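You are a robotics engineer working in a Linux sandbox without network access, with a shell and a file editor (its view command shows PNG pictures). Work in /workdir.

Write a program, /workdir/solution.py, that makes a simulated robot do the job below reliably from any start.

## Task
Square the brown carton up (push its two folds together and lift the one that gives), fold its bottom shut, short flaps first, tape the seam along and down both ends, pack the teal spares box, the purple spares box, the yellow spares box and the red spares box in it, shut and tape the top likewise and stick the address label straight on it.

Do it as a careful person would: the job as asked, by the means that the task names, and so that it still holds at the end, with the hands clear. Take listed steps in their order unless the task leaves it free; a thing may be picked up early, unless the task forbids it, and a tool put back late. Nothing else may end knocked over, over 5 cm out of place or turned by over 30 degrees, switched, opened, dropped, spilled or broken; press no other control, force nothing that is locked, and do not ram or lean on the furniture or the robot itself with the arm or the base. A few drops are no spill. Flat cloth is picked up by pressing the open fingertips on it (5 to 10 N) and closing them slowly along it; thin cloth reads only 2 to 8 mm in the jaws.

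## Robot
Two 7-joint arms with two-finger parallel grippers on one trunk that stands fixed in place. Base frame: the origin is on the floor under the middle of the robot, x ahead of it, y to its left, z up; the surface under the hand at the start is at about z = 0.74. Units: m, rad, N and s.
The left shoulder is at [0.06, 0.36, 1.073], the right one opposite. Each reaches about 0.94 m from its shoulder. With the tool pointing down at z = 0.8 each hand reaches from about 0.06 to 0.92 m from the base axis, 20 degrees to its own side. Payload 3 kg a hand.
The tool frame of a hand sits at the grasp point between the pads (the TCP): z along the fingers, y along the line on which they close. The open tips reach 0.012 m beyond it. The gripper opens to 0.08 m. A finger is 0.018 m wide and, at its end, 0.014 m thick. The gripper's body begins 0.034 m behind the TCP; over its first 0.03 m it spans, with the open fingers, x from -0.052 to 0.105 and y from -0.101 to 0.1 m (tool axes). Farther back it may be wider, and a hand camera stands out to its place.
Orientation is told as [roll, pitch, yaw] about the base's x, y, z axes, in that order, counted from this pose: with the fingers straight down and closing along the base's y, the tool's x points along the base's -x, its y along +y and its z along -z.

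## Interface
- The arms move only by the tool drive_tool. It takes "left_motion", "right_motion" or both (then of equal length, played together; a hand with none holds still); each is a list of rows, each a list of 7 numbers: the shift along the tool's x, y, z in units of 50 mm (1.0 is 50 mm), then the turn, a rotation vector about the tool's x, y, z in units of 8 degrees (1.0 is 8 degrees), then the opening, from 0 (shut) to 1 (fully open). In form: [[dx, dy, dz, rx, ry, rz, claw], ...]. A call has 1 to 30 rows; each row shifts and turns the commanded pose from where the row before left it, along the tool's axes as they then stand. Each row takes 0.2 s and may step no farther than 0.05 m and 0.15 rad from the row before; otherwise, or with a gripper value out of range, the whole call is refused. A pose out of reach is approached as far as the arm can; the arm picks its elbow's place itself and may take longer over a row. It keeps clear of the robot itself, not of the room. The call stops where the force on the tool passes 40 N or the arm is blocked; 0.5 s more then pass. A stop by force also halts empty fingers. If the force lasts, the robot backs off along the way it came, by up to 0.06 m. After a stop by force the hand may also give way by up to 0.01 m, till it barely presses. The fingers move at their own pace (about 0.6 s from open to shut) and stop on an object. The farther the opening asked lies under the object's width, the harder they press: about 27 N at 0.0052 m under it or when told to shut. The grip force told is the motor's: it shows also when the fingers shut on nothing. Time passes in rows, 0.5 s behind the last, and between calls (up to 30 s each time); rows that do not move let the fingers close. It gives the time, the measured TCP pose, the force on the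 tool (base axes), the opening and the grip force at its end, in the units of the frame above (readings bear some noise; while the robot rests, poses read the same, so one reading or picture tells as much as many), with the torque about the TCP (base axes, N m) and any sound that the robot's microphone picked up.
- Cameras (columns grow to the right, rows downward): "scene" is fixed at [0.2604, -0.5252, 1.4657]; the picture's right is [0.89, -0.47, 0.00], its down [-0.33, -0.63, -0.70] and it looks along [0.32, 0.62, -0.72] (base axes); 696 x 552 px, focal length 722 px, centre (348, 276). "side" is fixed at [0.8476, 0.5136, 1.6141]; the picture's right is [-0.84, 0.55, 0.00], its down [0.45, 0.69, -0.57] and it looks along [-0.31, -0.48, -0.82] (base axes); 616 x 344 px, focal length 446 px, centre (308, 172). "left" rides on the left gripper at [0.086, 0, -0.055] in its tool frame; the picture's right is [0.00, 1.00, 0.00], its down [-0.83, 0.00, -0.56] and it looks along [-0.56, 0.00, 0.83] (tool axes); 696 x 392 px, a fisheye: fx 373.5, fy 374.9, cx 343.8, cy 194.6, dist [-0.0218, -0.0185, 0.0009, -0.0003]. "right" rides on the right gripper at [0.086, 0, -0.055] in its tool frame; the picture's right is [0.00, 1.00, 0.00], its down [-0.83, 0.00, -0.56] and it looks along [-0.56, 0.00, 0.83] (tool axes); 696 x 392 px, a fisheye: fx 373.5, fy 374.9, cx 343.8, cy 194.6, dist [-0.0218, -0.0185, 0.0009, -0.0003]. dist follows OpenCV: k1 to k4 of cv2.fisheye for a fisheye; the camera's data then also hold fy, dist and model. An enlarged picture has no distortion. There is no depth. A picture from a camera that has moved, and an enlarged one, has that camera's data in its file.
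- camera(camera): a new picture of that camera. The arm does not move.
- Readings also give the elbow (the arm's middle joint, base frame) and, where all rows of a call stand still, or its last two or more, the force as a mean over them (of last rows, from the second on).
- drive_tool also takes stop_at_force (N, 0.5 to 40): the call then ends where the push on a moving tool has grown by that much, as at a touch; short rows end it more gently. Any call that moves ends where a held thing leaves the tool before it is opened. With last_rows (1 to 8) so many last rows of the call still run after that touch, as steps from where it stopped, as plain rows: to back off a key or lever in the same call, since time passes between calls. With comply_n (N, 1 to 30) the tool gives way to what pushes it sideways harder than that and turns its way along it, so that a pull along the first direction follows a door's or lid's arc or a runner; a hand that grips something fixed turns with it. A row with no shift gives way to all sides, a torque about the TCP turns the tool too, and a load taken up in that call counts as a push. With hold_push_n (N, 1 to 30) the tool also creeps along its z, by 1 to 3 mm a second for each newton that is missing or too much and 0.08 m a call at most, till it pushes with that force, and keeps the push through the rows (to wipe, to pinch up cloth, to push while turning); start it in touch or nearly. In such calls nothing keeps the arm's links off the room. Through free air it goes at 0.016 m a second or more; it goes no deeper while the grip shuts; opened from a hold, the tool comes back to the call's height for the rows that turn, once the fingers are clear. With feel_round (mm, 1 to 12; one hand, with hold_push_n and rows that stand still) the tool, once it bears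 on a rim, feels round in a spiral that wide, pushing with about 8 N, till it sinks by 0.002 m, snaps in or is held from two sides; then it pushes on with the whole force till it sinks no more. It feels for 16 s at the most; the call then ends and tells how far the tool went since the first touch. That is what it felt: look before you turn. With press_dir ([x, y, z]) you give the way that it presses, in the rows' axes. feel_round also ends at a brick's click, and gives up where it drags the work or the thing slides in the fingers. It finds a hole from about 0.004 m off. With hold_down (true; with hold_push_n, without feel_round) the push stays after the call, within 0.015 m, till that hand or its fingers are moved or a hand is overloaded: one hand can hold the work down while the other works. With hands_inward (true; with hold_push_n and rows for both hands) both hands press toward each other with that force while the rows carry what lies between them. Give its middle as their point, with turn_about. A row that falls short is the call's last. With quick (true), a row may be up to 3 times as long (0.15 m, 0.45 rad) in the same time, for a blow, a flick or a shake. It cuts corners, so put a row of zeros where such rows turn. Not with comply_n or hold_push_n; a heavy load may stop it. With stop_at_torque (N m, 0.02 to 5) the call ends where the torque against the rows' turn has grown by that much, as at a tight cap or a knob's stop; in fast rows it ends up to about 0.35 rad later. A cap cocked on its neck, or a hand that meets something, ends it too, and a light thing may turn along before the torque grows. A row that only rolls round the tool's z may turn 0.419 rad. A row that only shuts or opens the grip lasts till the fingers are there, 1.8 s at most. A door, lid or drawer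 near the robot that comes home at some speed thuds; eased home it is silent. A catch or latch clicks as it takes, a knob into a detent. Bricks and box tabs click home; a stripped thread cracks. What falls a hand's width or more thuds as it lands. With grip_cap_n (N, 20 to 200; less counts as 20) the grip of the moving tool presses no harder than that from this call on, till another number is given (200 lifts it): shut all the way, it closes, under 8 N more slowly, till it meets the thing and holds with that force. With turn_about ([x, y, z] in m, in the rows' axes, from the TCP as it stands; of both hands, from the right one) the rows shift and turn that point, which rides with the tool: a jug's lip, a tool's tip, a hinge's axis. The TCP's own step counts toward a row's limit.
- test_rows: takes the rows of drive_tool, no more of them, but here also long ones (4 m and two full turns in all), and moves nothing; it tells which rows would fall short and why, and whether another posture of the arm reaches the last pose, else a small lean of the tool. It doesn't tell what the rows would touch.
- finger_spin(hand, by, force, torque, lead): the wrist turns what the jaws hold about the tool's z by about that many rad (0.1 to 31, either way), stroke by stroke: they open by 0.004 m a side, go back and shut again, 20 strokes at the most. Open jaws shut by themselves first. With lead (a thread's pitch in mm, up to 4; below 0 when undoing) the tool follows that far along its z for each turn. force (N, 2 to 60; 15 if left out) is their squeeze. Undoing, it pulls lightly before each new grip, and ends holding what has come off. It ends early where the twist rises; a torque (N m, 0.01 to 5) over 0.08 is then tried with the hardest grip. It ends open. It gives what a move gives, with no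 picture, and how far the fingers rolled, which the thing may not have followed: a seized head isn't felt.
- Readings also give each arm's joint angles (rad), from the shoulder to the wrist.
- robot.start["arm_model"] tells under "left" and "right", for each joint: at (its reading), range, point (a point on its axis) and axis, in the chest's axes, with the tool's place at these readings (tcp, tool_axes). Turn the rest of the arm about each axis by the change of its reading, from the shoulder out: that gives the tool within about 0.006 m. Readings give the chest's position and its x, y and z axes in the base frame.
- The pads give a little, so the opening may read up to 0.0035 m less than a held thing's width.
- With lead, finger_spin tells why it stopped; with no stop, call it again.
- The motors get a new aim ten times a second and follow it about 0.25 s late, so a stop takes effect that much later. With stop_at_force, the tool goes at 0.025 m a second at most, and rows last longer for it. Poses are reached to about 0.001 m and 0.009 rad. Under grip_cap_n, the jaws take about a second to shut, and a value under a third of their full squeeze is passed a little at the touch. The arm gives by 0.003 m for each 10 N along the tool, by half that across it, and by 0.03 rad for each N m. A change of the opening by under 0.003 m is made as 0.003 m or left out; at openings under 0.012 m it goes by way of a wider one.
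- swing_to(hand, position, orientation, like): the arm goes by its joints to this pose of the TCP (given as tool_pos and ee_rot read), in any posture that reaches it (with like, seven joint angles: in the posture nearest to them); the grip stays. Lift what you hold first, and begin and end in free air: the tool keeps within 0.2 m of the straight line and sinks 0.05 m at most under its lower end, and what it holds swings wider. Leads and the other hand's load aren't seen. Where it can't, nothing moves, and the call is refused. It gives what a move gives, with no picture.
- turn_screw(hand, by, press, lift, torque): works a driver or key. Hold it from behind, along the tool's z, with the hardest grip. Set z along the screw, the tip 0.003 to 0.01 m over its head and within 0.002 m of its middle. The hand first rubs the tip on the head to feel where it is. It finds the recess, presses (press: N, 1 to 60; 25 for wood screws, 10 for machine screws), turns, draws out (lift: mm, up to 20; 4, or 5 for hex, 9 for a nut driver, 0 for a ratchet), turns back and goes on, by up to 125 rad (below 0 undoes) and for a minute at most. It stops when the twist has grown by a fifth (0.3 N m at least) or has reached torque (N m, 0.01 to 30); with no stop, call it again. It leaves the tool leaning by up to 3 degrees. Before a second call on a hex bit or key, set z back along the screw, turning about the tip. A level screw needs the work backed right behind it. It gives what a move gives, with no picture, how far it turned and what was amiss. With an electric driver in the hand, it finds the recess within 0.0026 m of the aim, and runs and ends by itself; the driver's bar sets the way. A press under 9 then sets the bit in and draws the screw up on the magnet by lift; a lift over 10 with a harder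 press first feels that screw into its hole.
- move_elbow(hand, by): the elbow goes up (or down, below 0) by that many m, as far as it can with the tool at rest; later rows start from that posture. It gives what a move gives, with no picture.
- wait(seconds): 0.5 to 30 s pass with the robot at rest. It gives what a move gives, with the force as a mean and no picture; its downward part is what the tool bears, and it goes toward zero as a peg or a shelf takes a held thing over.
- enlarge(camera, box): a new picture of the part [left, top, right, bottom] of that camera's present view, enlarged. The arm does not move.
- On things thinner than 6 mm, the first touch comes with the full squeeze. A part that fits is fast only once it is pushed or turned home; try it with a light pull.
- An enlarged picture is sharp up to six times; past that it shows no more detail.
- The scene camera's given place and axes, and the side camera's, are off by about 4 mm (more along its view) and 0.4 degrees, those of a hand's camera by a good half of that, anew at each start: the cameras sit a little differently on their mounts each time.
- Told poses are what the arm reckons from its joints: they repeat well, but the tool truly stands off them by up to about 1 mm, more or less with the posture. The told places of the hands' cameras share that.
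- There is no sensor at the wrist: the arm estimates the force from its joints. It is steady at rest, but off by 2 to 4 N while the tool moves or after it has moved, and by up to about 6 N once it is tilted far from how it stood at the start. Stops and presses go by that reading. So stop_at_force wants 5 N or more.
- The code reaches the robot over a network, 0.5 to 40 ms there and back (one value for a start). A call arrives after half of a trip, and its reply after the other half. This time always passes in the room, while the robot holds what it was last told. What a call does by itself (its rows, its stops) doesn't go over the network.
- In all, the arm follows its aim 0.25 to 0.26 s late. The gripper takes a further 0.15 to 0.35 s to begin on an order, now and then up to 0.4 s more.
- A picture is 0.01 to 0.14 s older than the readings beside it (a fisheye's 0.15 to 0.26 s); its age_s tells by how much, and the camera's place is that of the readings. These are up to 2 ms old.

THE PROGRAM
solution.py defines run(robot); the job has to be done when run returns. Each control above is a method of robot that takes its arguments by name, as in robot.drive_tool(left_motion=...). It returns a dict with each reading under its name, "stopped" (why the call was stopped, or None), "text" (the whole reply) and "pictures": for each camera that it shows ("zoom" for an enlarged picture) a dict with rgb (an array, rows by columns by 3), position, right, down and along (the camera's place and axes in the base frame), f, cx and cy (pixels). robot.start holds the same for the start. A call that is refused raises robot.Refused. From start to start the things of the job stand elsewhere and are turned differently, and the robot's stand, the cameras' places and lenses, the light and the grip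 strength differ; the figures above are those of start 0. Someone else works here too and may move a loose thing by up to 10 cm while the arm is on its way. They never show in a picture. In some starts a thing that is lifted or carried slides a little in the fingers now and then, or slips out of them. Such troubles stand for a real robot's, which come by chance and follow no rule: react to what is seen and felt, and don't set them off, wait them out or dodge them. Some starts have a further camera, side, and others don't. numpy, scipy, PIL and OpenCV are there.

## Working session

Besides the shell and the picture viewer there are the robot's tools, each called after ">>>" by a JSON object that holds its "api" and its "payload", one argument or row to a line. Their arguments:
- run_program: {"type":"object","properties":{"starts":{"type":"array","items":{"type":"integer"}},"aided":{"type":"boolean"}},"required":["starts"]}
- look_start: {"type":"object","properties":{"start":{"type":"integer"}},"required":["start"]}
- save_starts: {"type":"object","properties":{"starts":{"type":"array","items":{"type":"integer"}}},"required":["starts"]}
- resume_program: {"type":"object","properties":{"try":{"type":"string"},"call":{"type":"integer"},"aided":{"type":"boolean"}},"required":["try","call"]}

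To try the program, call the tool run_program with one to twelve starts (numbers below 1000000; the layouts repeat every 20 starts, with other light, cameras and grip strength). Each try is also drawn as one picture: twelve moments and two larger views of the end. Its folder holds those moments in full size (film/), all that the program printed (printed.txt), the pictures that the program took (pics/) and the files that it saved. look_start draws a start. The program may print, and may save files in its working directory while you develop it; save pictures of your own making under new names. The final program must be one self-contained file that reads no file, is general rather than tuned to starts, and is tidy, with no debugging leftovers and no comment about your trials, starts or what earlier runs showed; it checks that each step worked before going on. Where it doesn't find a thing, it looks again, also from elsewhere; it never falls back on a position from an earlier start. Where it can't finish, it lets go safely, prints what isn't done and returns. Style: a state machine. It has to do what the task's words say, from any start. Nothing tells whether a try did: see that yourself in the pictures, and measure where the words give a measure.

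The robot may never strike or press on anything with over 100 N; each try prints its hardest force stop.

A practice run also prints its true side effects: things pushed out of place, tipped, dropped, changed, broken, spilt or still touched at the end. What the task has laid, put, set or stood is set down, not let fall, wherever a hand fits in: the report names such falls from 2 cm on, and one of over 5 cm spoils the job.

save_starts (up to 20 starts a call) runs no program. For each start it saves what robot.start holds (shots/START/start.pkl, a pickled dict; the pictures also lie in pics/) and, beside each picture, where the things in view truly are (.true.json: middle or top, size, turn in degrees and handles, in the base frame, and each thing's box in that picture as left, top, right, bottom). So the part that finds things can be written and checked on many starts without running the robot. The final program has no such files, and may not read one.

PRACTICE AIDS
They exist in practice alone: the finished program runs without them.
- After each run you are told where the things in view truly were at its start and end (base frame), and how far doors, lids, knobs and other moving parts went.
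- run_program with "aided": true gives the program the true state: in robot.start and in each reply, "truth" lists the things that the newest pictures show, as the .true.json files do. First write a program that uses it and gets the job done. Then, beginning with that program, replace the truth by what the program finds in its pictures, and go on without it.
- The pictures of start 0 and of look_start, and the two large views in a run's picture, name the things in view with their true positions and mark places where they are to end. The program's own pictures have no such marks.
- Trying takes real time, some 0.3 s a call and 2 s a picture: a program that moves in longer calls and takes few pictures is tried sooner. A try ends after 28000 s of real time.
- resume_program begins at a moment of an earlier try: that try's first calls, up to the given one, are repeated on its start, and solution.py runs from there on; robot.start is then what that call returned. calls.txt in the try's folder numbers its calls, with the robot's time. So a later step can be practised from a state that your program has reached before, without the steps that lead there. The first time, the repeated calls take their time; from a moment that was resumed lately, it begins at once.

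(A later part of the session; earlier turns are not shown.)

>>> {"api": "run_program", "payload": {
  "starts": [69,67,64,65],
  "aided": true
}}

```text
start 69: the program ran to its end; ended at 1801 s after 890 calls; force stops 0; side effects: sc screens was dropped, not set down; red spares box was let fall 9 cm into its place; picture: runs/111_start69/film.png
truly, at the start (base frame, m): brown carton middle [0.483, -0.061, 0.742], turned -90.0 degrees; teal spares box middle [0.356, 0.342, 0.76], turned -24.0 degrees; brown carton inside top [0.439, -0.061, 0.823], turned -90.0 degrees; purple spares box middle [0.37, 0.115, 0.761], turned -103.0 degrees; yellow spares box middle [0.444, 0.243, 0.756], turned 66.0 degrees; red spares box middle [0.545, 0.331, 0.752], turned 161.0 degrees; address label middle [0.556, 0.165, 0.815], turned -78.0 degrees; brown carton left top flap middle [0.571, -0.032, 0.748], turned to 0.0 degrees (shut 90.0, open 0.0); brown carton front top flap middle [0.575, -0.062, 0.742], turned to 0.0 degrees (shut 90.0, open 0.0); brown carton left wall middle [0.484, -0.031, 0.748], turned to 2.0 degrees (shut 90.0, open 0.0); label feeder middle [0.582, 0.17, 0.777], turned -78.0 degrees; brown carton back top flap middle [0.574, -0.222, 0.751], turned to 0.0 degrees (shut 90.0, open 0.0); brown carton back wall middle [0.482, -0.221, 0.751], turned to 178.0 degrees (shut 90.0, open 0.0); brown carton left bottom flap middle [0.396, -0.031, 0.748], turned to 0.0 degrees (shut 90.0, open 0.0); brown carton right top flap middle [0.57, -0.252, 0.745], turned to -0.0 degrees (shut 90.0, open 0.0); brown carton front bottom flap middle [0.392, -0.061, 0.742], turned to 0.0 degrees (shut 90.0, open 0.0)
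truly, at the end (base frame, m): brown carton middle [0.444, -0.059, 0.792], turned 27.0 degrees; teal spares box middle [0.501, -0.166, 0.763], turned -153.0 degrees; brown carton inside top [0.481, -0.132, 0.748], turned 27.0 degrees; purple spares box middle [0.47, -0.101, 0.779], turned 117.0 degrees; yellow spares box middle [0.502, -0.164, 0.799], turned 28.0 degrees; red spares box middle [0.585, 0.395, 0.752], turned 151.0 degrees; address label middle [0.556, 0.165, 0.815], turned -78.0 degrees; brown carton back top flap middle [0.528, -0.212, 0.882], turned to -15.8 degrees (shut 90.0, open 0.0); brown carton left top flap middle [0.384, -0.181, 0.88], turned to 0.1 degrees (shut 90.0, open 0.0); brown carton back wall middle [0.523, -0.202, 0.792], turned to 92.3 degrees (shut 90.0, open 0.0); red tape gun middle [0.545, -0.454, 0.769], turned 15.0 degrees; label feeder middle [0.582, 0.17, 0.777], turned -78.0 degrees; brown carton right top flap middle [0.583, -0.08, 0.88], turned to 0.1 degrees (shut 90.0, open 0.0); brown carton left wall middle [0.384, -0.181, 0.792], turned to 87.7 degrees (shut 90.0, open 0.0); brown carton front top flap middle [0.439, -0.05, 0.882], turned to -14.6 degrees (shut 90.0, open 0.0); brown carton back bottom flap middle [0.505, -0.166, 0.742], turned to 90.0 degrees (shut 90.0, open 0.0)
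truly, parts that move: brown carton left top flap turns from 90 (shut) to 0 (open) degrees: 0 at the start, 0 to 0.1 on the way, 0.1 at the end; brown carton front top flap turns from 90 (shut) to 0 (open) degrees: 0 at the start, -34.9 to 1.1 on the way, -14.6 at the end; brown carton left wall turns from 90 (shut) to 0 (open) degrees: 2 at the start, 2 to 135 on the way, 87.7 at the end; brown carton back top flap turns from 90 (shut) to 0 (open) degrees: 0 at the start, -37.5 to 1.3 on the way, -15.8 at the end; brown carton back wall turns from 90 (shut) to 0 (open) degrees: 178 at the start, 45 to 178 on the way, 92.3 at the end; brown carton left bottom flap turns from 90 (shut) to 0 (open) degrees: 0 at the start, 0 to 160.6 on the way, 94.4 at the end; brown carton right top flap turns from 90 (shut) to 0 (open) degrees: -0 at the start, -0 to 0.2 on the way, 0.1 at the end; brown carton front bottom flap turns from 90 (shut) to 0 (open) degrees: 0 at the start, -27.8 to 90.4 on the way, 90.2 at the end
tape: the tape was not cut
tape: stopped in row 9 (right hand): the held thing left the tool; the commanded pose is now the measured one
right_gun: stopped in row 6 (right hand): the held thing left the tool; the commanded pose is now the measured one
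pack: stopped in row 6 (left hand): the held thing left the tool; the commanded pose is now the measured one
pack: the red box does not go in
pack: the red box does not go in
pack: the red box does not go in
pack: stopped in row 5 (left hand): the held thing left the tool; the commanded pose is now the measured one
pack: the red box does not go in
pack: the red box does not go in
pack: the red box does not go in
pack: the red box does not go in
Not done: pack the boxes, fold its top shut, tape its top, stick the label on

start 67: the program ran to its end; ended at 1107 s after 509 calls; force stops 0; side effects: none; picture: runs/111_start67/film.png
truly, at the start (base frame, m): brown carton middle [0.482, 0.039, 0.742], turned -82.0 degrees; teal spares box middle [0.419, 0.385, 0.76], turned 49.0 degrees; brown carton inside top [0.438, 0.033, 0.823], turned -82.0 degrees; purple spares box middle [0.472, 0.277, 0.761], turned 3.0 degrees; yellow spares box middle [0.522, 0.43, 0.756], turned 39.0 degrees; red spares box middle [0.585, 0.273, 0.752], turned -96.0 degrees; address label middle [0.713, 0.142, 0.815], turned -81.0 degrees; brown carton front bottom flap middle [0.392, 0.027, 0.742], turned to 0.0 degrees (shut 90.0, open 0.0); brown carton back bottom flap middle [0.413, -0.132, 0.751], turned to 0.0 degrees (shut 90.0, open 0.0); brown carton left bottom flap middle [0.392, 0.057, 0.748], turned to 0.0 degrees (shut 90.0, open 0.0); brown carton back wall middle [0.503, -0.12, 0.751], turned to 178.0 degrees (shut 90.0, open 0.0); brown carton left wall middle [0.478, 0.069, 0.748], turned to 2.0 degrees (shut 90.0, open 0.0); brown carton right bottom flap middle [0.42, -0.161, 0.745], turned to -0.0 degrees (shut 90.0, open 0.0); brown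 carton right wall middle [0.507, -0.15, 0.745], turned to 2.0 degrees (shut 90.0, open 0.0); brown carton left top flap middle [0.565, 0.08, 0.748], turned to 0.0 degrees (shut 90.0, open 0.0); brown carton front top flap middle [0.573, 0.051, 0.742], turned to 0.0 degrees (shut 90.0, open 0.0)
truly, at the end (base frame, m): brown carton middle [0.488, -0.021, 0.792], turned 29.0 degrees; teal spares box middle [0.55, -0.123, 0.764], turned 30.0 degrees; brown carton inside top [0.528, -0.093, 0.748], turned 29.0 degrees; purple spares box middle [0.514, -0.056, 0.764], turned -151.0 degrees; yellow spares box middle [0.548, -0.12, 0.799], turned 29.0 degrees; red spares box middle [0.511, -0.053, 0.798], turned 29.0 degrees; address label middle [0.523, -0.053, 0.845], turned -60.0 degrees; brown carton back top flap middle [0.553, -0.126, 0.843], turned to 90.1 degrees (shut 90.0, open 0.0); brown carton left top flap middle [0.467, -0.124, 0.839], turned to 90.0 degrees (shut 90.0, open 0.0); brown carton back wall middle [0.573, -0.161, 0.792], turned to 92.3 degrees (shut 90.0, open 0.0); red tape gun middle [0.545, -0.419, 0.769], turned 17.0 degrees; brown carton front top flap middle [0.508, -0.057, 0.843], turned to 90.3 degrees (shut 90.0, open 0.0); brown carton left wall middle [0.433, -0.145, 0.792], turned to 87.7 degrees (shut 90.0, open 0.0); brown carton right top flap middle [0.594, -0.058, 0.834], turned to 97.5 degrees (shut 90.0, open 0.0); brown carton back bottom flap middle [0.553, -0.126, 0.742], turned to 90.0 degrees (shut 90.0, open 0.0); brown carton left bottom flap middle [0.467, -0.124, 0.748], turned to 92.7 degrees (shut 90.0, open 0.0)
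truly, parts that move: brown carton front bottom flap turns from 90 (shut) to 0 (open) degrees: 0 at the start, -27.3 to 90.3 on the way, 90 at the end; brown carton back bottom flap turns from 90 (shut) to 0 (open) degrees: 0 at the start, -27.8 to 90.3 on the way, 90 at the end; brown carton left bottom flap turns from 90 (shut) to 0 (open) degrees: 0 at the start, 0 to 158.2 on the way, 92.7 at the end; brown carton back wall turns from 90 (shut) to 0 (open) degrees: 178 at the start, 45 to 178 on the way, 92.3 at the end; brown carton left wall turns from 90 (shut) to 0 (open) degrees: 2 at the start, 2 to 135 on the way, 87.7 at the end; brown carton right bottom flap turns from 90 (shut) to 0 (open) degrees: -0 at the start, -0 to 146.1 on the way, 89.7 at the end; brown carton right wall turns from 90 (shut) to 0 (open) degrees: 2 at the start, 2 to 135 on the way, 87.7 at the end; brown carton left top flap turns from 90 (shut) to 0 (open) degrees: 0 at the start, 0 to 147.6 on the way, 90 at the end

start 64: the program ran to its end; ended at 1237 s after 592 calls; force stops 0; side effects: none; picture: runs/111_start64/film.png
truly, at the start (base frame, m): brown carton middle [0.526, 0.041, 0.742], turned -102.0 degrees; teal spares box middle [0.444, 0.299, 0.76], turned -165.0 degrees; brown carton inside top [0.482, 0.051, 0.823], turned -102.0 degrees; purple spares box middle [0.394, 0.177, 0.761], turned 153.0 degrees; yellow spares box middle [0.61, 0.413, 0.756], turned 3.0 degrees; red spares box middle [0.551, 0.23, 0.752], turned -14.0 degrees; address label middle [0.702, 0.186, 0.815], turned -72.0 degrees; brown carton back top flap middle [0.582, -0.134, 0.751], turned to 0.0 degrees (shut 90.0, open 0.0); brown carton right top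 flap middle [0.571, -0.163, 0.745], turned to -0.0 degrees (shut 90.0, open 0.0); carton leaflet middle [0.923, -0.105, 0.873], turned -87.0 degrees; brown carton back wall middle [0.492, -0.115, 0.751], turned to 178.0 degrees (shut 90.0, open 0.0); brown carton front top flap middle [0.615, 0.022, 0.742], turned to 0.0 degrees (shut 90.0, open 0.0); brown carton right wall middle [0.486, -0.145, 0.745], turned to 2.0 degrees (shut 90.0, open 0.0); brown carton left top flap middle [0.618, 0.052, 0.748], turned to 0.0 degrees (shut 90.0, open 0.0); label feeder middle [0.727, 0.194, 0.777], turned -72.0 degrees; brown carton left wall middle [0.532, 0.071, 0.748], turned to 2.0 degrees (shut 90.0, open 0.0)
truly, at the end (base frame, m): brown carton middle [0.492, -0.018, 0.792], turned 28.0 degrees; teal spares box middle [0.553, -0.12, 0.764], turned -150.0 degrees; brown carton inside top [0.531, -0.09, 0.748], turned 28.0 degrees; purple spares box middle [0.515, -0.053, 0.764], turned 29.0 degrees; yellow spares box middle [0.552, -0.118, 0.799], turned 29.0 degrees; red spares box middle [0.513, -0.051, 0.798], turned -152.0 degrees; address label middle [0.521, -0.051, 0.845], turned -61.0 degrees; brown carton back top flap middle [0.556, -0.123, 0.843], turned to 90.0 degrees (shut 90.0, open 0.0); brown carton left top flap middle [0.47, -0.122, 0.838], turned to 92.1 degrees (shut 90.0, open 0.0); brown carton back wall middle [0.575, -0.159, 0.792], turned to 92.3 degrees (shut 90.0, open 0.0); red tape gun middle [0.612, -0.417, 0.769], turned -11.0 degrees; brown carton front top flap middle [0.511, -0.054, 0.843], turned to 90.3 degrees (shut 90.0, open 0.0); brown carton left wall middle [0.435, -0.142, 0.792], turned to 87.7 degrees (shut 90.0, open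 0.0); brown carton right top flap middle [0.597, -0.056, 0.839], turned to 90.9 degrees (shut 90.0, open 0.0); label feeder middle [0.727, 0.194, 0.777], turned -72.0 degrees; brown carton back bottom flap middle [0.556, -0.123, 0.742], turned to 90.0 degrees (shut 90.0, open 0.0)
truly, parts that move: brown carton back top flap turns from 90 (shut) to 0 (open) degrees: 0 at the start, -36.4 to 90.3 on the way, 90 at the end; brown carton right top flap turns from 90 (shut) to 0 (open) degrees: -0 at the start, -0 to 149.5 on the way, 90.9 at the end; brown carton back wall turns from 90 (shut) to 0 (open) degrees: 178 at the start, 45 to 178 on the way, 92.3 at the end; brown carton front top flap turns from 90 (shut) to 0 (open) degrees: 0 at the start, -35.5 to 90.4 on the way, 90.3 at the end; brown carton right wall turns from 90 (shut) to 0 (open) degrees: 2 at the start, 2 to 135 on the way, 87.7 at the end; brown carton left top flap turns from 90 (shut) to 0 (open) degrees: 0 at the start, 0 to 151.5 on the way, 92.1 at the end; brown carton left wall turns from 90 (shut) to 0 (open) degrees: 2 at the start, 2 to 135 on the way, 87.7 at the end; brown carton left bottom flap turns from 90 (shut) to 0 (open) degrees: 0 at the start, 0 to 154 on the way, 90.2 at the end

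start 65: the program ran to its end; ended at 1187 s after 549 calls; force stops 0; side effects: none; picture: runs/111_start65/film.png
truly, at the start (base frame, m): brown carton middle [0.524, 0.04, 0.742], turned -69.0 degrees; teal spares box middle [0.629, 0.349, 0.76], turned -138.0 degrees; brown carton inside top [0.483, 0.024, 0.823], turned -69.0 degrees; purple spares box middle [0.593, 0.245, 0.761], turned 67.0 degrees; yellow spares box middle [0.462, 0.233, 0.756], turned -22.0 degrees; red spares box middle [0.491, 0.346, 0.752], turned -132.0 degrees; address label middle [0.703, 0.205, 0.815], turned -102.0 degrees; brown carton left bottom flap middle [0.432, 0.036, 0.748], turned to 0.0 degrees (shut 90.0, open 0.0); brown carton front bottom flap middle [0.439, 0.007, 0.742], turned to 0.0 degrees (shut 90.0, open 0.0); brown carton back bottom flap middle [0.497, -0.142, 0.751], turned to 0.0 degrees (shut 90.0, open 0.0); brown carton left wall middle [0.514, 0.068, 0.748], turned to 2.0 degrees (shut 90.0, open 0.0); brown carton right bottom flap middle [0.511, -0.169, 0.745], turned to -0.0 degrees (shut 90.0, open 0.0); brown carton back wall middle [0.582, -0.109, 0.751], turned to 178.0 degrees (shut 90.0, open 0.0); brown carton right wall middle [0.593, -0.138, 0.745], turned to 2.0 degrees (shut 90.0, open 0.0); label feeder middle [0.729, 0.199, 0.777], turned -102.0 degrees; brown carton left top flap middle [0.595, 0.099, 0.748], turned to 0.0 degrees (shut 90.0, open 0.0)
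truly, at the end (base frame, m): brown carton middle [0.488, -0.022, 0.792], turned 29.0 degrees; teal spares box middle [0.55, -0.122, 0.763], turned -150.0 degrees; brown carton inside top [0.528, -0.094, 0.748], turned 29.0 degrees; purple spares box middle [0.512, -0.059, 0.764], turned -150.0 degrees; yellow spares box middle [0.549, -0.121, 0.799], turned -59.0 degrees; red spares box middle [0.512, -0.058, 0.798], turned 30.0 degrees; address label middle [0.522, -0.054, 0.845], turned -60.0 degrees; brown carton back top flap middle [0.554, -0.126, 0.843], turned to 90.0 degrees (shut 90.0, open 0.0); brown carton left top flap middle [0.468, -0.126, 0.839], turned to 90.9 degrees (shut 90.0, open 0.0); brown carton back wall middle [0.574, -0.162, 0.792], turned to 92.4 degrees (shut 90.0, open 0.0); red tape gun middle [0.587, -0.444, 0.769], turned 11.0 degrees; brown carton front top flap middle [0.508, -0.058, 0.843], turned to 90.3 degrees (shut 90.0, open 0.0); brown carton left wall middle [0.434, -0.147, 0.792], turned to 87.6 degrees (shut 90.0, open 0.0); brown carton right top flap middle [0.594, -0.058, 0.837], turned to 93.5 degrees (shut 90.0, open 0.0); label feeder middle [0.729, 0.199, 0.777], turned -102.0 degrees; brown carton back bottom flap middle [0.554, -0.126, 0.742], turned to 90.0 degrees (shut 90.0, open 0.0)
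truly, parts that move: brown carton left bottom flap turns from 90 (shut) to 0 (open) degrees: 0 at the start, 0 to 158.3 on the way, 92.6 at the end; brown carton front bottom flap turns from 90 (shut) to 0 (open) degrees: 0 at the start, -27.3 to 90.4 on the way, 90 at the end; brown carton back bottom flap turns from 90 (shut) to 0 (open) degrees: 0 at the start, -28 to 90.4 on the way, 90 at the end; brown carton left wall turns from 90 (shut) to 0 (open) degrees: 2 at the start, 2 to 135 on the way, 87.6 at the end; brown carton right bottom flap turns from 90 (shut) to 0 (open) degrees: -0 at the start, -0 to 149.3 on the way, 89.7 at the end; brown carton back wall turns from 90 (shut) to 0 (open) degrees: 178 at the start, 45 to 178 on the way, 92.4 at the end; brown carton right wall turns from 90 (shut) to 0 (open) degrees: 2 at the start, 2 to 135 on the way, 87.6 at the end; brown carton left top flap turns from 90 (shut) to 0 (open) degrees: 0 at the start, 0 to 149.5 on the way, 90.9 at the end
pack: the left hand did not get hold of the thing
```

```bash
cd /workdir; cp dev/good_110.py solution.py; dev/B 4 30 | grep -v 'set_in.*stopped' | cut -c1-140
```

```text
== runs/111_start64 422
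[60|92s] clear
    77 put_down:1592 drive_tool  stopped in row 6 (left hand): the force on the tool changed by as much as was asked; the commanded p 
[104|156s] square
      TWIST right -94 -153 ['run:1418', 'f:103', 'square:1799']
[388|801s] pack
[417|851s] pack
[588|1231s] finish
      LABEL Label[0.521 -0.05] [28.8] s1.00
END done 7 {('clear', 0, 4): 5, ('lay_down', 1, 4): 3} 1237s
== runs/111_start65 392
[322|711s] pack
[351|760s] pack
!! pack: the left hand did not get hold of the thing
[375|800s] pack
[545|1180s] finish
      LABEL Label[0.522 -0.055] [29.6] s1.00
END done 7 {('lay_down', 1, 4): 3} 1187s
== runs/111_start67 364
[104|280s] tape
     123 SLID Gun [-2.4 0.7 11.4 -3.9 -0.0] s0.69 true[-5.0 0.0 7.0] tilt86
     129 SLID Gun [-2.4 0.7 10.6 -3.9 0.2] s0.96 true[-5.0 0.0 7.0] tilt86
     140 SLID Gun [-4.4 1.1 11.5 -3.3 -0.2] s0.95 true[-5.0 -0.0 8.0] tilt90
     144 SLID Gun [-4.4 1.7 11.1 -3.7 -0.2] s0.95 true[-4.0 -0.0 7.0] tilt90
     153 SLID Gun [-4.4 1.7 11.5 -3.4 -0.3] s0.95 true[-5.0 -0.0 8.0] tilt87
     155 SLID Gun [-4.4 0.6 12.0 -3.2 0.3] s0.96 true[-5.0 1.0 7.0] tilt89
[308|678s] pack
[337|727s] pack
[505|1101s] finish
      LABEL Label[0.522 -0.053] [29.7] s1.00
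END done 7 {('lay_down', 1, 4): 3} 1107s
== runs/111_start69 624
[118|307s] tape
!! tape: the tape was not cut
     191 MOVED Gun[0.553 -0.448] [15.5] s0.98 err[-0.8 1.0 0.5]
[210|486s] tape
    226 pick_up:1561 drive_tool  stopped in row 9 (right hand): the held thing left the tool; the commanded pose is now the measured  
!! tape: stopped in row 9 (right hand): the held thing left the tool; the commanded pose is now the measured one
[231|524s] right_gun
    248 right_gun:1770 drive_tool  stopped in row 6 (right hand): the held thing left the tool; the commanded pose is now the measured  
!! right_gun: stopped in row 6 (right hand): the held thing left the tool; the commanded pose is now the measured one
[469|1024s] pack
    489 pick_up:1561 drive_tool  stopped in row 6 (left hand): the held thing left the tool; the commanded pose is now the measured o 
!! pack: stopped in row 6 (left hand): the held thing left the tool; the commanded pose is now the measured one
[494|1064s] pack
[523|1120s] pack
[552|1168s] pack
!! pack: the red box does not go in
[596|1250s] pack
!! pack: the red box does not go in
[640|1332s] pack
!! pack: the red box does not go in
    679 put_down:1592 drive_tool  stopped in row 6 (left hand): the force on the tool changed by as much as was asked; the commanded p 
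[684|1415s] pack
```

```bash
cd /workdir; wc -l src/*.py; cmp solution.py dev/good_110.py && echo same; ls runs | tail -20
```

```text
    3 src/build.py
  277 src/p1_base.py
  301 src/p2_vision.py
  336 src/p3_things.py
  462 src/p4_poses.py
  759 src/p5_job.py
 2138 total
same
106_start47
106_start50
106_start58
107_start47
108_start29
109_start29
110_start60
110_start61
110_start62
110_start63
110_start64
110_start65
110_start66
110_start67
110_start68
110_start69
111_start64
111_start65
111_start67
111_start69
```

```bash
cd /workdir; cat src/p1_base.py src/p2_*.py
```

```text
"""Square up, tape, pack and label a folding carton with two arms.

The job is a state machine (class Job). Things are found with the hand cameras,
by fitting the outlines of simple solids to the pictures, and each state checks
its result by sight, force or sound before it names the next one.
"""
import copy
from collections import Counter, namedtuple
from itertools import islice, product

import cv2
import numpy as np
from scipy.spatial.transform import Rotation

# ------------------------------------------------------------------ geometry

HANDS = ('left', 'right')
SIDE = {'left': 1, 'right': -1}
TABLE = 0.74
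UP = np.array([0.0, 0.0, 1.0])
DOWN = np.diag([-1.0, 1.0, -1.0])       # tool axes with the fingers straight down
TIP = 0.012                             # from the TCP to the fingertips
OPENING = 0.08
TRAVEL_HEIGHT = 1.07                    # of the TCP: above all that stands on the table

Goal = namedtuple('Goal', 'p R grip', defaults=(None, None, None))


def vec(*values):
    return np.array(values, float)


def sin(degrees):
    return np.sin(np.radians(degrees))


def cos(degrees):
    return np.cos(np.radians(degrees))


def rx(a):
    return np.array([[1, 0, 0], [0, cos(a), -sin(a)], [0, sin(a), cos(a)]])


def ry(a):
    return np.array([[cos(a), 0, sin(a)], [0, 1, 0], [-sin(a), 0, cos(a)]])


def rz(a):
    return np.array([[cos(a), -sin(a), 0], [sin(a), cos(a), 0], [0, 0, 1]])


def wrap(angle, period=360):
    return (angle + period / 2) % period - period / 2


def easy_yaw(hand, p):
    """The tool's yaw at p that has the wrist in the middle of its range."""
    s = SIDE[hand]
    return 1.2 * np.degrees(np.arctan2(p[1] - s * 0.36, p[0] - 0.06)) - s * 45


def twist(hand, goal):
    """How far a tool is turned about the vertical, counted within the range of its wrist."""
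    *_, z, w = Rotation.from_matrix(goal[1] @ DOWN).as_quat()
    middle = easy_yaw(hand, goal[0])
    return middle + wrap(np.degrees(2 * np.arctan2(z, w)) - middle)


def degrees(rotation):
    return np.degrees(rotation.magnitude())


def apart(a, b):
    """A distance between two poses, in which a degree counts as 2 mm."""
    return np.linalg.norm(a[0] - b[0]) + 0.002 * degrees(Rotation.from_matrix(a[1].T @ b[1]))


def overhead(hand, p):
    """The place at travelling height over p, or near it where the arm is not folded or stretched."""
    shoulder = vec(0.06, SIDE[hand] * 0.36, max(p[2], TRAVEL_HEIGHT))
    outward = vec(p[0], p[1], shoulder[2]) - shoulder
    distance = np.linalg.norm(outward)
    return shoulder + outward * np.clip(distance, 0.43, 0.67) / distance


def to_wrist(hand, goal):
    """The way from the shoulder to the wrist, and how far the arm has to span for it."""
    outward = goal.p - 0.207 * goal.R[:, 2] - vec(0.06, SIDE[hand] * 0.36, TRAVEL_HEIGHT)
    x, y, z = outward @ goal.R
    return outward, np.hypot(np.hypot(x, y) - 0.088, z)


def unstretched(hand, goal):
    """The goal, drawn towards the shoulder if the arm would be stretched there."""
    outward, span = to_wrist(hand, goal)
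    return goal._replace(p=goal.p - max(span - 0.67, 0) * outward / np.linalg.norm(outward))


def strain(hand, goal):
    """How far a goal lies outside the arm's comfortable range; a degree counts as 1 mm."""
    span, turned = to_wrist(hand, goal)[1], twist(hand, goal) - easy_yaw(hand, goal.p)
    return max(0.235 - span, span - 0.68, 0.001 * (abs(turned) - 150), 0)


def at_height(p, z):
    return vec(p[0], p[1], z)


class Frame:
    """An upright frame: frame(x, y, z) is that point in base coordinates."""

    def __init__(self, x, y, yaw, z=TABLE):
        self.origin = vec(x, y, z)
        self.yaw = yaw
        self.R = rz(yaw)

    def __call__(self, x=0.0, y=0.0, z=0.0):
        return self.origin + self.R @ vec(x, y, z)

    def moved(self, x=0.0, y=0.0, z=0.0):
        x, y, z = self(x, y, z)
        return Frame(x, y, self.yaw, z)

    def to_base(self, points):
        return points @ self.R.T + self.origin

    def to_local(self, points):
        return (points - self.origin) @ self.R


def between(a, b, u):
    x, y, z = a.origin + u * (b.origin - a.origin)
    return Frame(x, y, a.yaw + u * (b.yaw - a.yaw), z)


def astray(frame, place, distance=0.04, angle=10):
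    return (np.linalg.norm(frame.origin - place.origin) > distance
            or abs(wrap(frame.yaw - place.yaw)) > angle)


class Trouble(Exception):
    """A step did not go as planned."""


# ---------------------------------------------------------------------- arms

class Arms:
    """Turns goals in the base frame into the rows of drive_tool."""

    USUAL_JOINTS = vec(0.2, -0.2, -0.1, 2.2, 0.0, 1.1, 0.1)

    def __init__(self, robot):
        self.robot = robot
        self.reading = robot.start
        self.aim = {hand: self.pose(hand) for hand in HANDS}
        self.grip = {hand: min(1.0, self.width(hand) / OPENING) for hand in HANDS}
        self.resting = {hand: vec(0.54, s * 0.3, TRAVEL_HEIGHT + 0.02) for hand, s in SIDE.items()}
        self.heard = ''
        self.way_back = {}              # after a stop: goals a little way back on the path

    def pose(self, hand):
        turn = Rotation.from_euler('xyz', self.reading[hand + '_ee_rot']).as_matrix()
        return np.array(self.reading[hand + '_tool_pos']), turn @ DOWN

    def force(self, hand):
        return np.array(self.reading[hand + '_force'])

    def torque(self, hand):
        return np.array(self.reading[hand + '_wrist_torque'])

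    def width(self, hand):
        return self.reading[hand + '_grip_width']

    def joints(self, hand):
        return np.array(self.reading[hand + '_joint angles'])

    def note(self, reply):
        self.reading = reply
        self.heard += ''.join(line for line in reply['text'].split('\n')
                              if line.startswith('heard'))

    def trail(self, goals, step, turn):
        """For each hand, its goals row by row; the hands pass their k-th goals together."""
        trails = {hand: [Goal(*self.aim[hand], self.grip[hand])] for hand in goals}
        for k in range(max(map(len, goals.values()))):
            legs, count = {}, 1
            for hand, path in goals.items():
                start = trails[hand][-1]
                p, R, grip = (old if new is None else new
                              for old, new in zip(start, path[min(k, len(path) - 1)]))
                shift, spin = p - start.p, Rotation.from_matrix(start.R.T @ R)
                legs[hand] = start, shift, spin, float(grip)
                count = max(count, np.linalg.norm(shift) / step, degrees(spin) / turn)
            for hand, (start, shift, spin, grip) in legs.items():
                trails[hand] += [Goal(start.p + u * shift, start.R @ (spin ** u).as_matrix(), grip)
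                                 for u in np.linspace(0, 1, int(np.ceil(count - 1e-6)) + 1)[1:]]
        return trails

    @staticmethod
    def row(start, end):
        spin = Rotation.from_matrix(start.R.T @ end.R).as_rotvec(degrees=True)
        return [*(start.R.T @ (end.p - start.p) / 0.05).tolist(), *(spin / 8).tolist(), end.grip]

    def move(self, left=None, right=None, step=0.04, turn=7.0, hold=0, touch=None):
        """Go through the goals. With touch (N), stop there and return True."""
        goals = {hand: path if isinstance(path, list) else [path]
                 for hand, path in zip(HANDS, (left, right)) if path is not None}
        trails = {hand: trail + trail[-1:] * hold
                  for hand, trail in self.trail(goals, step, turn).items()}
        options = {} if touch is None else {'stop_at_force': touch}
        self.way_back = {}
        for first in range(0, max(map(len, trails.values())) - 1, 30):
            parts = {hand: trail[first:first + 31] for hand, trail in trails.items()}
            self.note(self.robot.drive_tool(**options, **{
                hand + '_motion': list(map(self.row, part, part[1:]))
                for hand, part in parts.items()}))
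            for hand, part in parts.items():
                self.aim[hand], self.grip[hand] = part[-1][:2], part[-1].grip
            stopped = self.reading['stopped']
            if stopped or 'out of reach' in self.reading['text']:
                self.settle(*goals)
                if touch and stopped and 'limit' not in stopped and 'blocked' not in stopped:
                    return True
                for hand, trail in trails.items():
                    gaps = [apart(goal, self.aim[hand]) for goal in trail[:first + 31]]
                    behind = [goal for goal, gap in zip(trail[:np.argmin(gaps) + 1], gaps)
                              if gap > 0.03] or trail[:1]
                    self.way_back[hand] = Goal(*behind[-1][:2])
                raise Trouble(stopped or 'a pose was out of reach')
        return False

    def go(self, hand, path, **options):
        return self.move(**{hand: path}, **options)

    def both(self, pairs, **options):
        """Move along a list of (left goal, right goal)."""
        return self.move([a for a, _ in pairs], [b for _, b in pairs], **options)

    def shifted(self, hand, shift):
        return Goal(self.aim[hand][0] + shift)

    def settle(self, *hands):
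        """Count the next moves from where the hands really are."""
        for hand in hands:
            self.aim[hand] = self.pose(hand)

    def wait(self, seconds):
        self.note(self.robot.wait(seconds=seconds))

    def travel(self, left=None, right=None, **options):
        """Go up, across and down to the goals, turning the wrist the way that it can."""
        paths = {}
        for hand, goal in zip(HANDS, (left, right)):
            if goal is not None:
                p, R = self.aim[hand]
                start, end = overhead(hand, p), overhead(hand, goal.p)
                midway = rz((twist(hand, (p, R)) + twist(hand, goal)) / 2) @ DOWN
                paths[hand] = [Goal(start), Goal((start + end) / 2, midway),
                               goal._replace(p=end), goal]
        self.move(**paths, **options)

    def rest(self, *hands):
        """Take empty hands up and to their own sides, with the arms in the usual posture."""
        for hand in hands:
            s, p, place = SIDE[hand], self.aim[hand][0], self.resting[hand]
            usual = self.USUAL_JOINTS * vec(s, 1, s, 1, s, 1, 1)
            if p[2] < TRAVEL_HEIGHT - 0.005:
                self.go(hand, Goal(overhead(hand, p)))
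            if apart(self.aim[hand], (place, DOWN)) > 0.01:
                self.note(self.robot.swing_to(hand=hand, position=place.tolist(),
                                              orientation=[0.0] * 3, like=usual.tolist()))
                self.settle(hand)
                if self.reading['stopped']:
                    raise Trouble(self.reading['stopped'])


# -------------------------------------------------------------------- vision

CAMERA = vec(0.086, 0.0, -0.055)        # a hand's camera in its tool frame
CAMERA_TILT = 34.3

COLOURS = {                             # hue, its tolerance, least and most saturation
    'brown': (-58, 13, 0.20, 0.70),
    'orange': (-60, 12, 0.47, 9.0),
    'yellow': (-79, 9, 0.30, 9.0),
    'red': (-5, 20, 0.20, 9.0),
    'teal': (178, 25, 0.12, 9.0),
    'purple': (64, 22, 0.18, 9.0),
}

FOUND = 0.55                            # the share of an outline that has to be seen
SURE = 0.75                             # the share that spares a search

CELL = 0.004                            # the grid on which things are searched
GRID = np.stack(np.meshgrid(np.arange(0.05, 1.15, CELL), np.arange(-0.85, 0.85, CELL),
                            indexing='ij'), -1)
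BORDER = 56                             # cells round the grid that hold no thing's middle
PLACES = GRID[BORDER:-BORDER, BORDER:-BORDER]


def viewpoint(target, distance, yaw, tilt):
    """The goal from which the camera faces yaw and sees target, tilt off vertical."""
    R = rz(yaw) @ ry(CAMERA_TILT - 5 - tilt) @ DOWN
    sight = rz(yaw) @ vec(sin(tilt), 0, -cos(tilt))
    return Goal(target - distance * sight - R @ CAMERA, R, 1.0)


def sample(image, uv):
    maps = uv.reshape(len(uv), -1, 2).astype(np.float32)
    found = cv2.remap(image, maps, None, cv2.INTER_LINEAR, borderValue=0)
    return found.reshape(uv.shape[:-1] + image.shape[2:])


def level(outline, z):
    return np.c_[outline, np.full(len(outline), z)]


def prism(outline, low, high):
    """The faces of an upright prism, each with four corners."""
    below, above = level(outline, low), level(outline, high)
    sides = np.stack([below, np.roll(below, 1, 0), np.roll(above, 1, 0), above], 1)
    top = [above[[k, k + 1, -k - 2, -k - 1]] for k in range(len(above) // 2 - 1)]
    return np.concatenate([sides, top])


def rectangle(x0, x1, y0, y1):
    return np.array([[x0, y0], [x1, y0], [x1, y1], [x0, y1]])


def circle(centre, radius, count=24):
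    angles = np.linspace(0, 360, count, endpoint=False)
    return centre[:2] + radius * np.c_[cos(angles), sin(angles)]


class Eye:
    """A hand's camera: how it sits on its mount, and how it renders grey."""

    spread = vec(0.0025, 0.0025, 0.003, 0.25, 0.25, 0.25)

    def __init__(self):
        self.values = np.zeros(6)
        self.prior = np.zeros(6)
        self.grey = None


class View:
    """One picture of a hand's camera."""

    def __init__(self, picture, eye, pose, width):
        self.picture, self.eye = picture, eye
        self.rgb = picture['rgb'].astype(np.float32)
        self.axes = np.array([picture[k] for k in ('right', 'down', 'along')]).T
        self.open = np.zeros(self.rgb.shape[:2], np.float32)
        self.open[3:-3, 3:-3] = 1
        for s in (1, -1):
            finger = prism(rectangle(-0.012, 0.011, s * (width / 2 - 0.003),
                                     s * (width / 2 + 0.028)), -0.034, TIP + 0.002)
            finger[..., 1] -= s * 0.01 * (abs(finger[..., 1]) > width / 2) * (finger[..., 2] > 0)
            self.open *= 1 - self.cover(finger @ pose[1].T + pose[0])
        shades = np.log(cv2.GaussianBlur(self.rgb, (0, 0), 0.8) + 6)
        if eye.grey is None:
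            eye.grey = self.table_shade(shades)
        red, green, blue = np.moveaxis(shades - eye.grey, -1, 0)
        self.hue = np.degrees(np.arctan2(blue - green, red - green))
        self.saturation = np.hypot(blue - green, red - green)
        self.light = np.minimum(np.minimum(red, green), blue)
        self.masks = {}

    def table_shade(self, shades):
        uv = self.project(level(GRID[90:180:2, 90:340:2].reshape(-1, 2), TABLE))
        found = sample(shades, uv[sample(self.open, uv) > 0.99])
        tint = np.ptp(found, axis=1)
        return np.median(found[tint < np.percentile(tint, 25) + 0.08], axis=0)

    def project(self, points):
        pic, mount = self.picture, self.eye.values
        q = (points - pic['position']) @ self.axes - mount[:3]
        q = q - np.cross(np.radians(mount[3:]), q)
        radius = np.maximum(np.hypot(q[..., 0], q[..., 1]), 1e-9)
        angle = np.minimum(np.arctan2(radius, q[..., 2]), 1.4)
        angle = angle * np.polyval([*pic['dist'][::-1], 1], angle ** 2)
        scale = (angle / radius)[..., None] * (pic['f'], pic['fy'])
        return q[..., :2] * scale + (pic['cx'], pic['cy'])

    def cover(self, faces):
        """Where in the picture these faces lie."""
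        steps = np.linspace(0, 1, 6, endpoint=False)[:, None]
        rims = faces[:, :, None] + steps * (np.roll(faces, -1, 1) - faces)[:, :, None]
        covered = np.zeros(self.rgb.shape[:2], np.uint8)
        for rim in self.project(rims.reshape(len(faces), -1, 3)):
            cv2.fillPoly(covered, [np.round(rim * 16).astype(np.int32)], 1, shift=4)
        return covered.astype(np.float32)

    def mask(self, colour):
        """How much each pixel has this colour: 1 or more where it has."""
        if colour not in self.masks:
            if colour == 'white':
                mask = self.light / 0.3
            elif colour == 'dim':
                mask = 1 - self.light / 0.3
            elif colour == 'dark':
                mask = np.clip(-self.light / 0.35, 0, 1) * (self.saturation < 0.2)
            else:
                hue, tolerance, least, most = COLOURS[colour]
                mask = ((abs(wrap(self.hue - hue)) < tolerance)
                        & (self.saturation > least) & (self.saturation < most))
            self.masks[colour] = mask.astype(np.float32)
        return self.masks[colour]


def around(point, radius):
    """The places within radius of a point."""
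    return np.linalg.norm(PLACES - point[:2], axis=-1) < radius


def share(views, colour, points):
    """For each point, the share of the views showing it that show this colour there."""
    hits, seen = 0.0, 0.0
    for view in views:
        uv = view.project(points)
        shown = sample(view.open, uv)
        hits = hits + shown * np.clip(sample(view.mask(colour), uv), 0, 1)
        seen = seen + shown
    return np.where(seen > 0.5, hits / np.maximum(seen, 0.5), np.nan)


class Thing:
    """A solid on the table. Its values are x, y, yaw and those that shape it."""

    yaws = np.arange(-90, 90, 5)
    shape = ()                          # (usual value, spread) of the further values

    def __init__(self, x=0.0, y=0.0, yaw=0.0):
        self.values = vec(x, y, yaw, *[usual for usual, _ in self.shape])
        self.prior = self.values.copy()
        self.spread = vec(0.02, 0.02, 10, *[spread for _, spread in self.shape])
        self.support = 0.0              # the share of its outline that was found
        self.base = TABLE               # the height of what it stands on
        self.dropped = False
        self.failed_grasps = []

    @property
    def frame(self):
        return Frame(*self.values[:3], self.base)

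    def parts(self):
        """[(colour, faces)] in its own frame."""
        raise NotImplementedError

    def marks(self):
        """[(colour, points)]: where it shows which colour, to search by."""
        raise NotImplementedError

    def search(self, views, allowed):
        """Move to the allowed place where the marks agree best with the views."""
        maps, marks = {}, []
        for colour, points in self.marks():
            for point in points:
                key = colour, round(point[2] / 0.005) * 0.005
                if key not in maps:
                    plane = np.dstack([GRID, np.full(GRID.shape[:2], self.base + key[1])])
                    maps[key] = np.nan_to_num(share(views, colour, plane), nan=0.4)
                marks.append((maps[key], point))
        rows, columns = PLACES.shape[:2]
        self.values[3:] = self.prior[3:]
        best = -1.0
        for yaw in self.yaws:
            total = np.zeros((rows, columns), np.float32)
            for found, point in marks:
                i, j = np.round(rz(yaw) @ point / CELL).astype(int)[:2] + BORDER
                total += found[i:i + rows, j:j + columns]
            total = cv2.blur(total, (3, 3)) * allowed / len(marks)
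            cell = np.unravel_index(total.argmax(), total.shape)
            if total[cell] > best:
                best = total[cell]
                self.values[:3] = self.prior[:3] = *PLACES[cell], yaw


def agreement(thing, views):
    """In pixels, how far the thing's silhouette covers its colour and nothing else."""
    return sum(np.vdot(view.cover(thing.frame.to_base(faces)) * view.open,
                       np.minimum(view.mask(colour), 1) - 0.5)
               for view in views for colour, faces in thing.parts())


def try_values(thing, views, which, choices, margin=0.0):
    """Give some of a thing's values the choice that agrees clearly better with the views."""
    best, best_score = thing.values[which].copy(), agreement(thing, views) + margin
    for choice in choices:
        thing.values[which] = choice
        score = agreement(thing, views)
        if score > best_score:
            best, best_score = choice, score
            thing.prior[which] = choice
    thing.values[which] = best


class Outline:
    """Points of one part's outline, matched to the edges that a view shows."""

    def __init__(self, thing, part, view, reach):
        self.thing, self.part, self.view = thing, part, view
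        colour, faces = thing.parts()[part]
        faces = thing.frame.to_base(faces)
        corners = faces.shape[1]
        ends = view.project(faces)
        counts = (np.linalg.norm(np.roll(ends, -1, 1) - ends, axis=-1) // 6 + 1).astype(int)
        self.first = np.repeat(np.arange(counts.size), counts.ravel())
        self.second = self.first // corners * corners + (self.first + 1) % corners
        self.along = np.concatenate([(np.arange(n) + 0.5) / n for n in counts.ravel()])[:, None]
        uv = self.pixels()
        run = self.pixels(0.01) - uv
        normal = run[:, ::-1] * (1, -1) / (np.linalg.norm(run, axis=1, keepdims=True) + 1e-9)
        covered = view.cover(faces)
        ahead, behind = (sample(covered, uv + 2.5 * s * normal) for s in (1, -1))
        self.normal = normal * np.sign(behind - ahead)[:, None]
        lines = uv[:, None] + np.arange(-reach - 3, reach + 4)[:, None] * self.normal[:, None]
        shown = (abs(behind - ahead) > 0.9) & (sample(view.open, lines).min(axis=1) > 0.99)
        self.shown = int(shown.sum())
        profile = sample(view.mask(colour), lines)
        n = 2 * reach + 1
        fall = sum(profile[:, k:k + n] - profile[:, k + 4:k + 4 + n] for k in range(3)) / 3
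        offsets = np.arange(-reach, reach + 1)
        nearness = np.minimum(fall, 1) + 0.1 * fall - 0.25 * abs(offsets) / (reach + 3)
        self.edge = uv + offsets[nearness.argmax(axis=1), None] * self.normal
        for _ in range(2):
            self.edge = self.edge + self.halfway(self.edge)[:, None] * self.normal
        keep = shown & (fall.max(axis=1) > 0.5)
        for name in ('first', 'second', 'along', 'normal', 'edge'):
            setattr(self, name, getattr(self, name)[keep])

    def halfway(self, uv):
        """How far out from uv the colour is halfway between inside and outside."""
        line = uv[:, None] + np.linspace(-2.5, 2.5, 11)[:, None] * self.normal[:, None]
        shades = sample(self.view.rgb, line)
        shades = shades - shades[:, -1:]
        inside = shades[:, :1]
        amount = (shades * inside).sum(-1) / ((inside ** 2).sum(-1) + 1e-3)
        return 5.5 * np.clip(amount, 0, 1).mean(axis=1) - 2.75

    def pixels(self, further=0.0):
        corners = self.thing.frame.to_base(self.thing.parts()[self.part][1]).reshape(-1, 3)
        a, b = corners[self.first], corners[self.second]
        return self.view.project(a + (self.along + further) * (b - a))

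    def errors(self):
        return ((self.pixels() - self.edge) * self.normal).sum(axis=1)


def fit(things, views, eyes=(), reaches=(12, 6, 3, 3)):
    """Fit the things' outlines to the views, and with eyes, the cameras' mounts too."""
    unknowns = [(owner, k) for owner in (*things, *eyes) for k in range(len(owner.values))]
    for reach in reaches:
        outlines = [Outline(thing, part, view, reach) for thing in things
                    for part in range(len(thing.parts())) for view in views]
        matched = [outline for outline in outlines if len(outline.edge)]
        for _ in range(2 if matched else 0):
            errors = [outline.errors() for outline in matched]
            slopes = []
            for owner, k in unknowns:
                owner.values[k] += 0.01 * owner.spread[k]
                slopes.append(np.concatenate([
                    o.errors() - e if owner in (o.thing, o.view.eye) else 0 * e
                    for o, e in zip(matched, errors)]) / 0.01)
                owner.values[k] -= 0.01 * owner.spread[k]
            slopes, errors = np.array(slopes), np.concatenate(errors)
            weights = 0.3 / (1 + (errors / (0.35 * reach)) ** 2)
            pull = vec(*[(o.prior[k] - o.values[k]) / o.spread[k] for o, k in unknowns])
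            steps = np.linalg.solve((slopes * weights) @ slopes.T + np.eye(len(unknowns)),
                                    pull - slopes @ (weights * errors))
            for (owner, k), step in zip(unknowns, steps):
                owner.values[k] += step * owner.spread[k]
    for thing in things:
        own = [outline for outline in outlines if outline.thing is thing]
        thing.support = sum(len(o.edge) for o in own) / max(sum(o.shown for o in own), 20)
```

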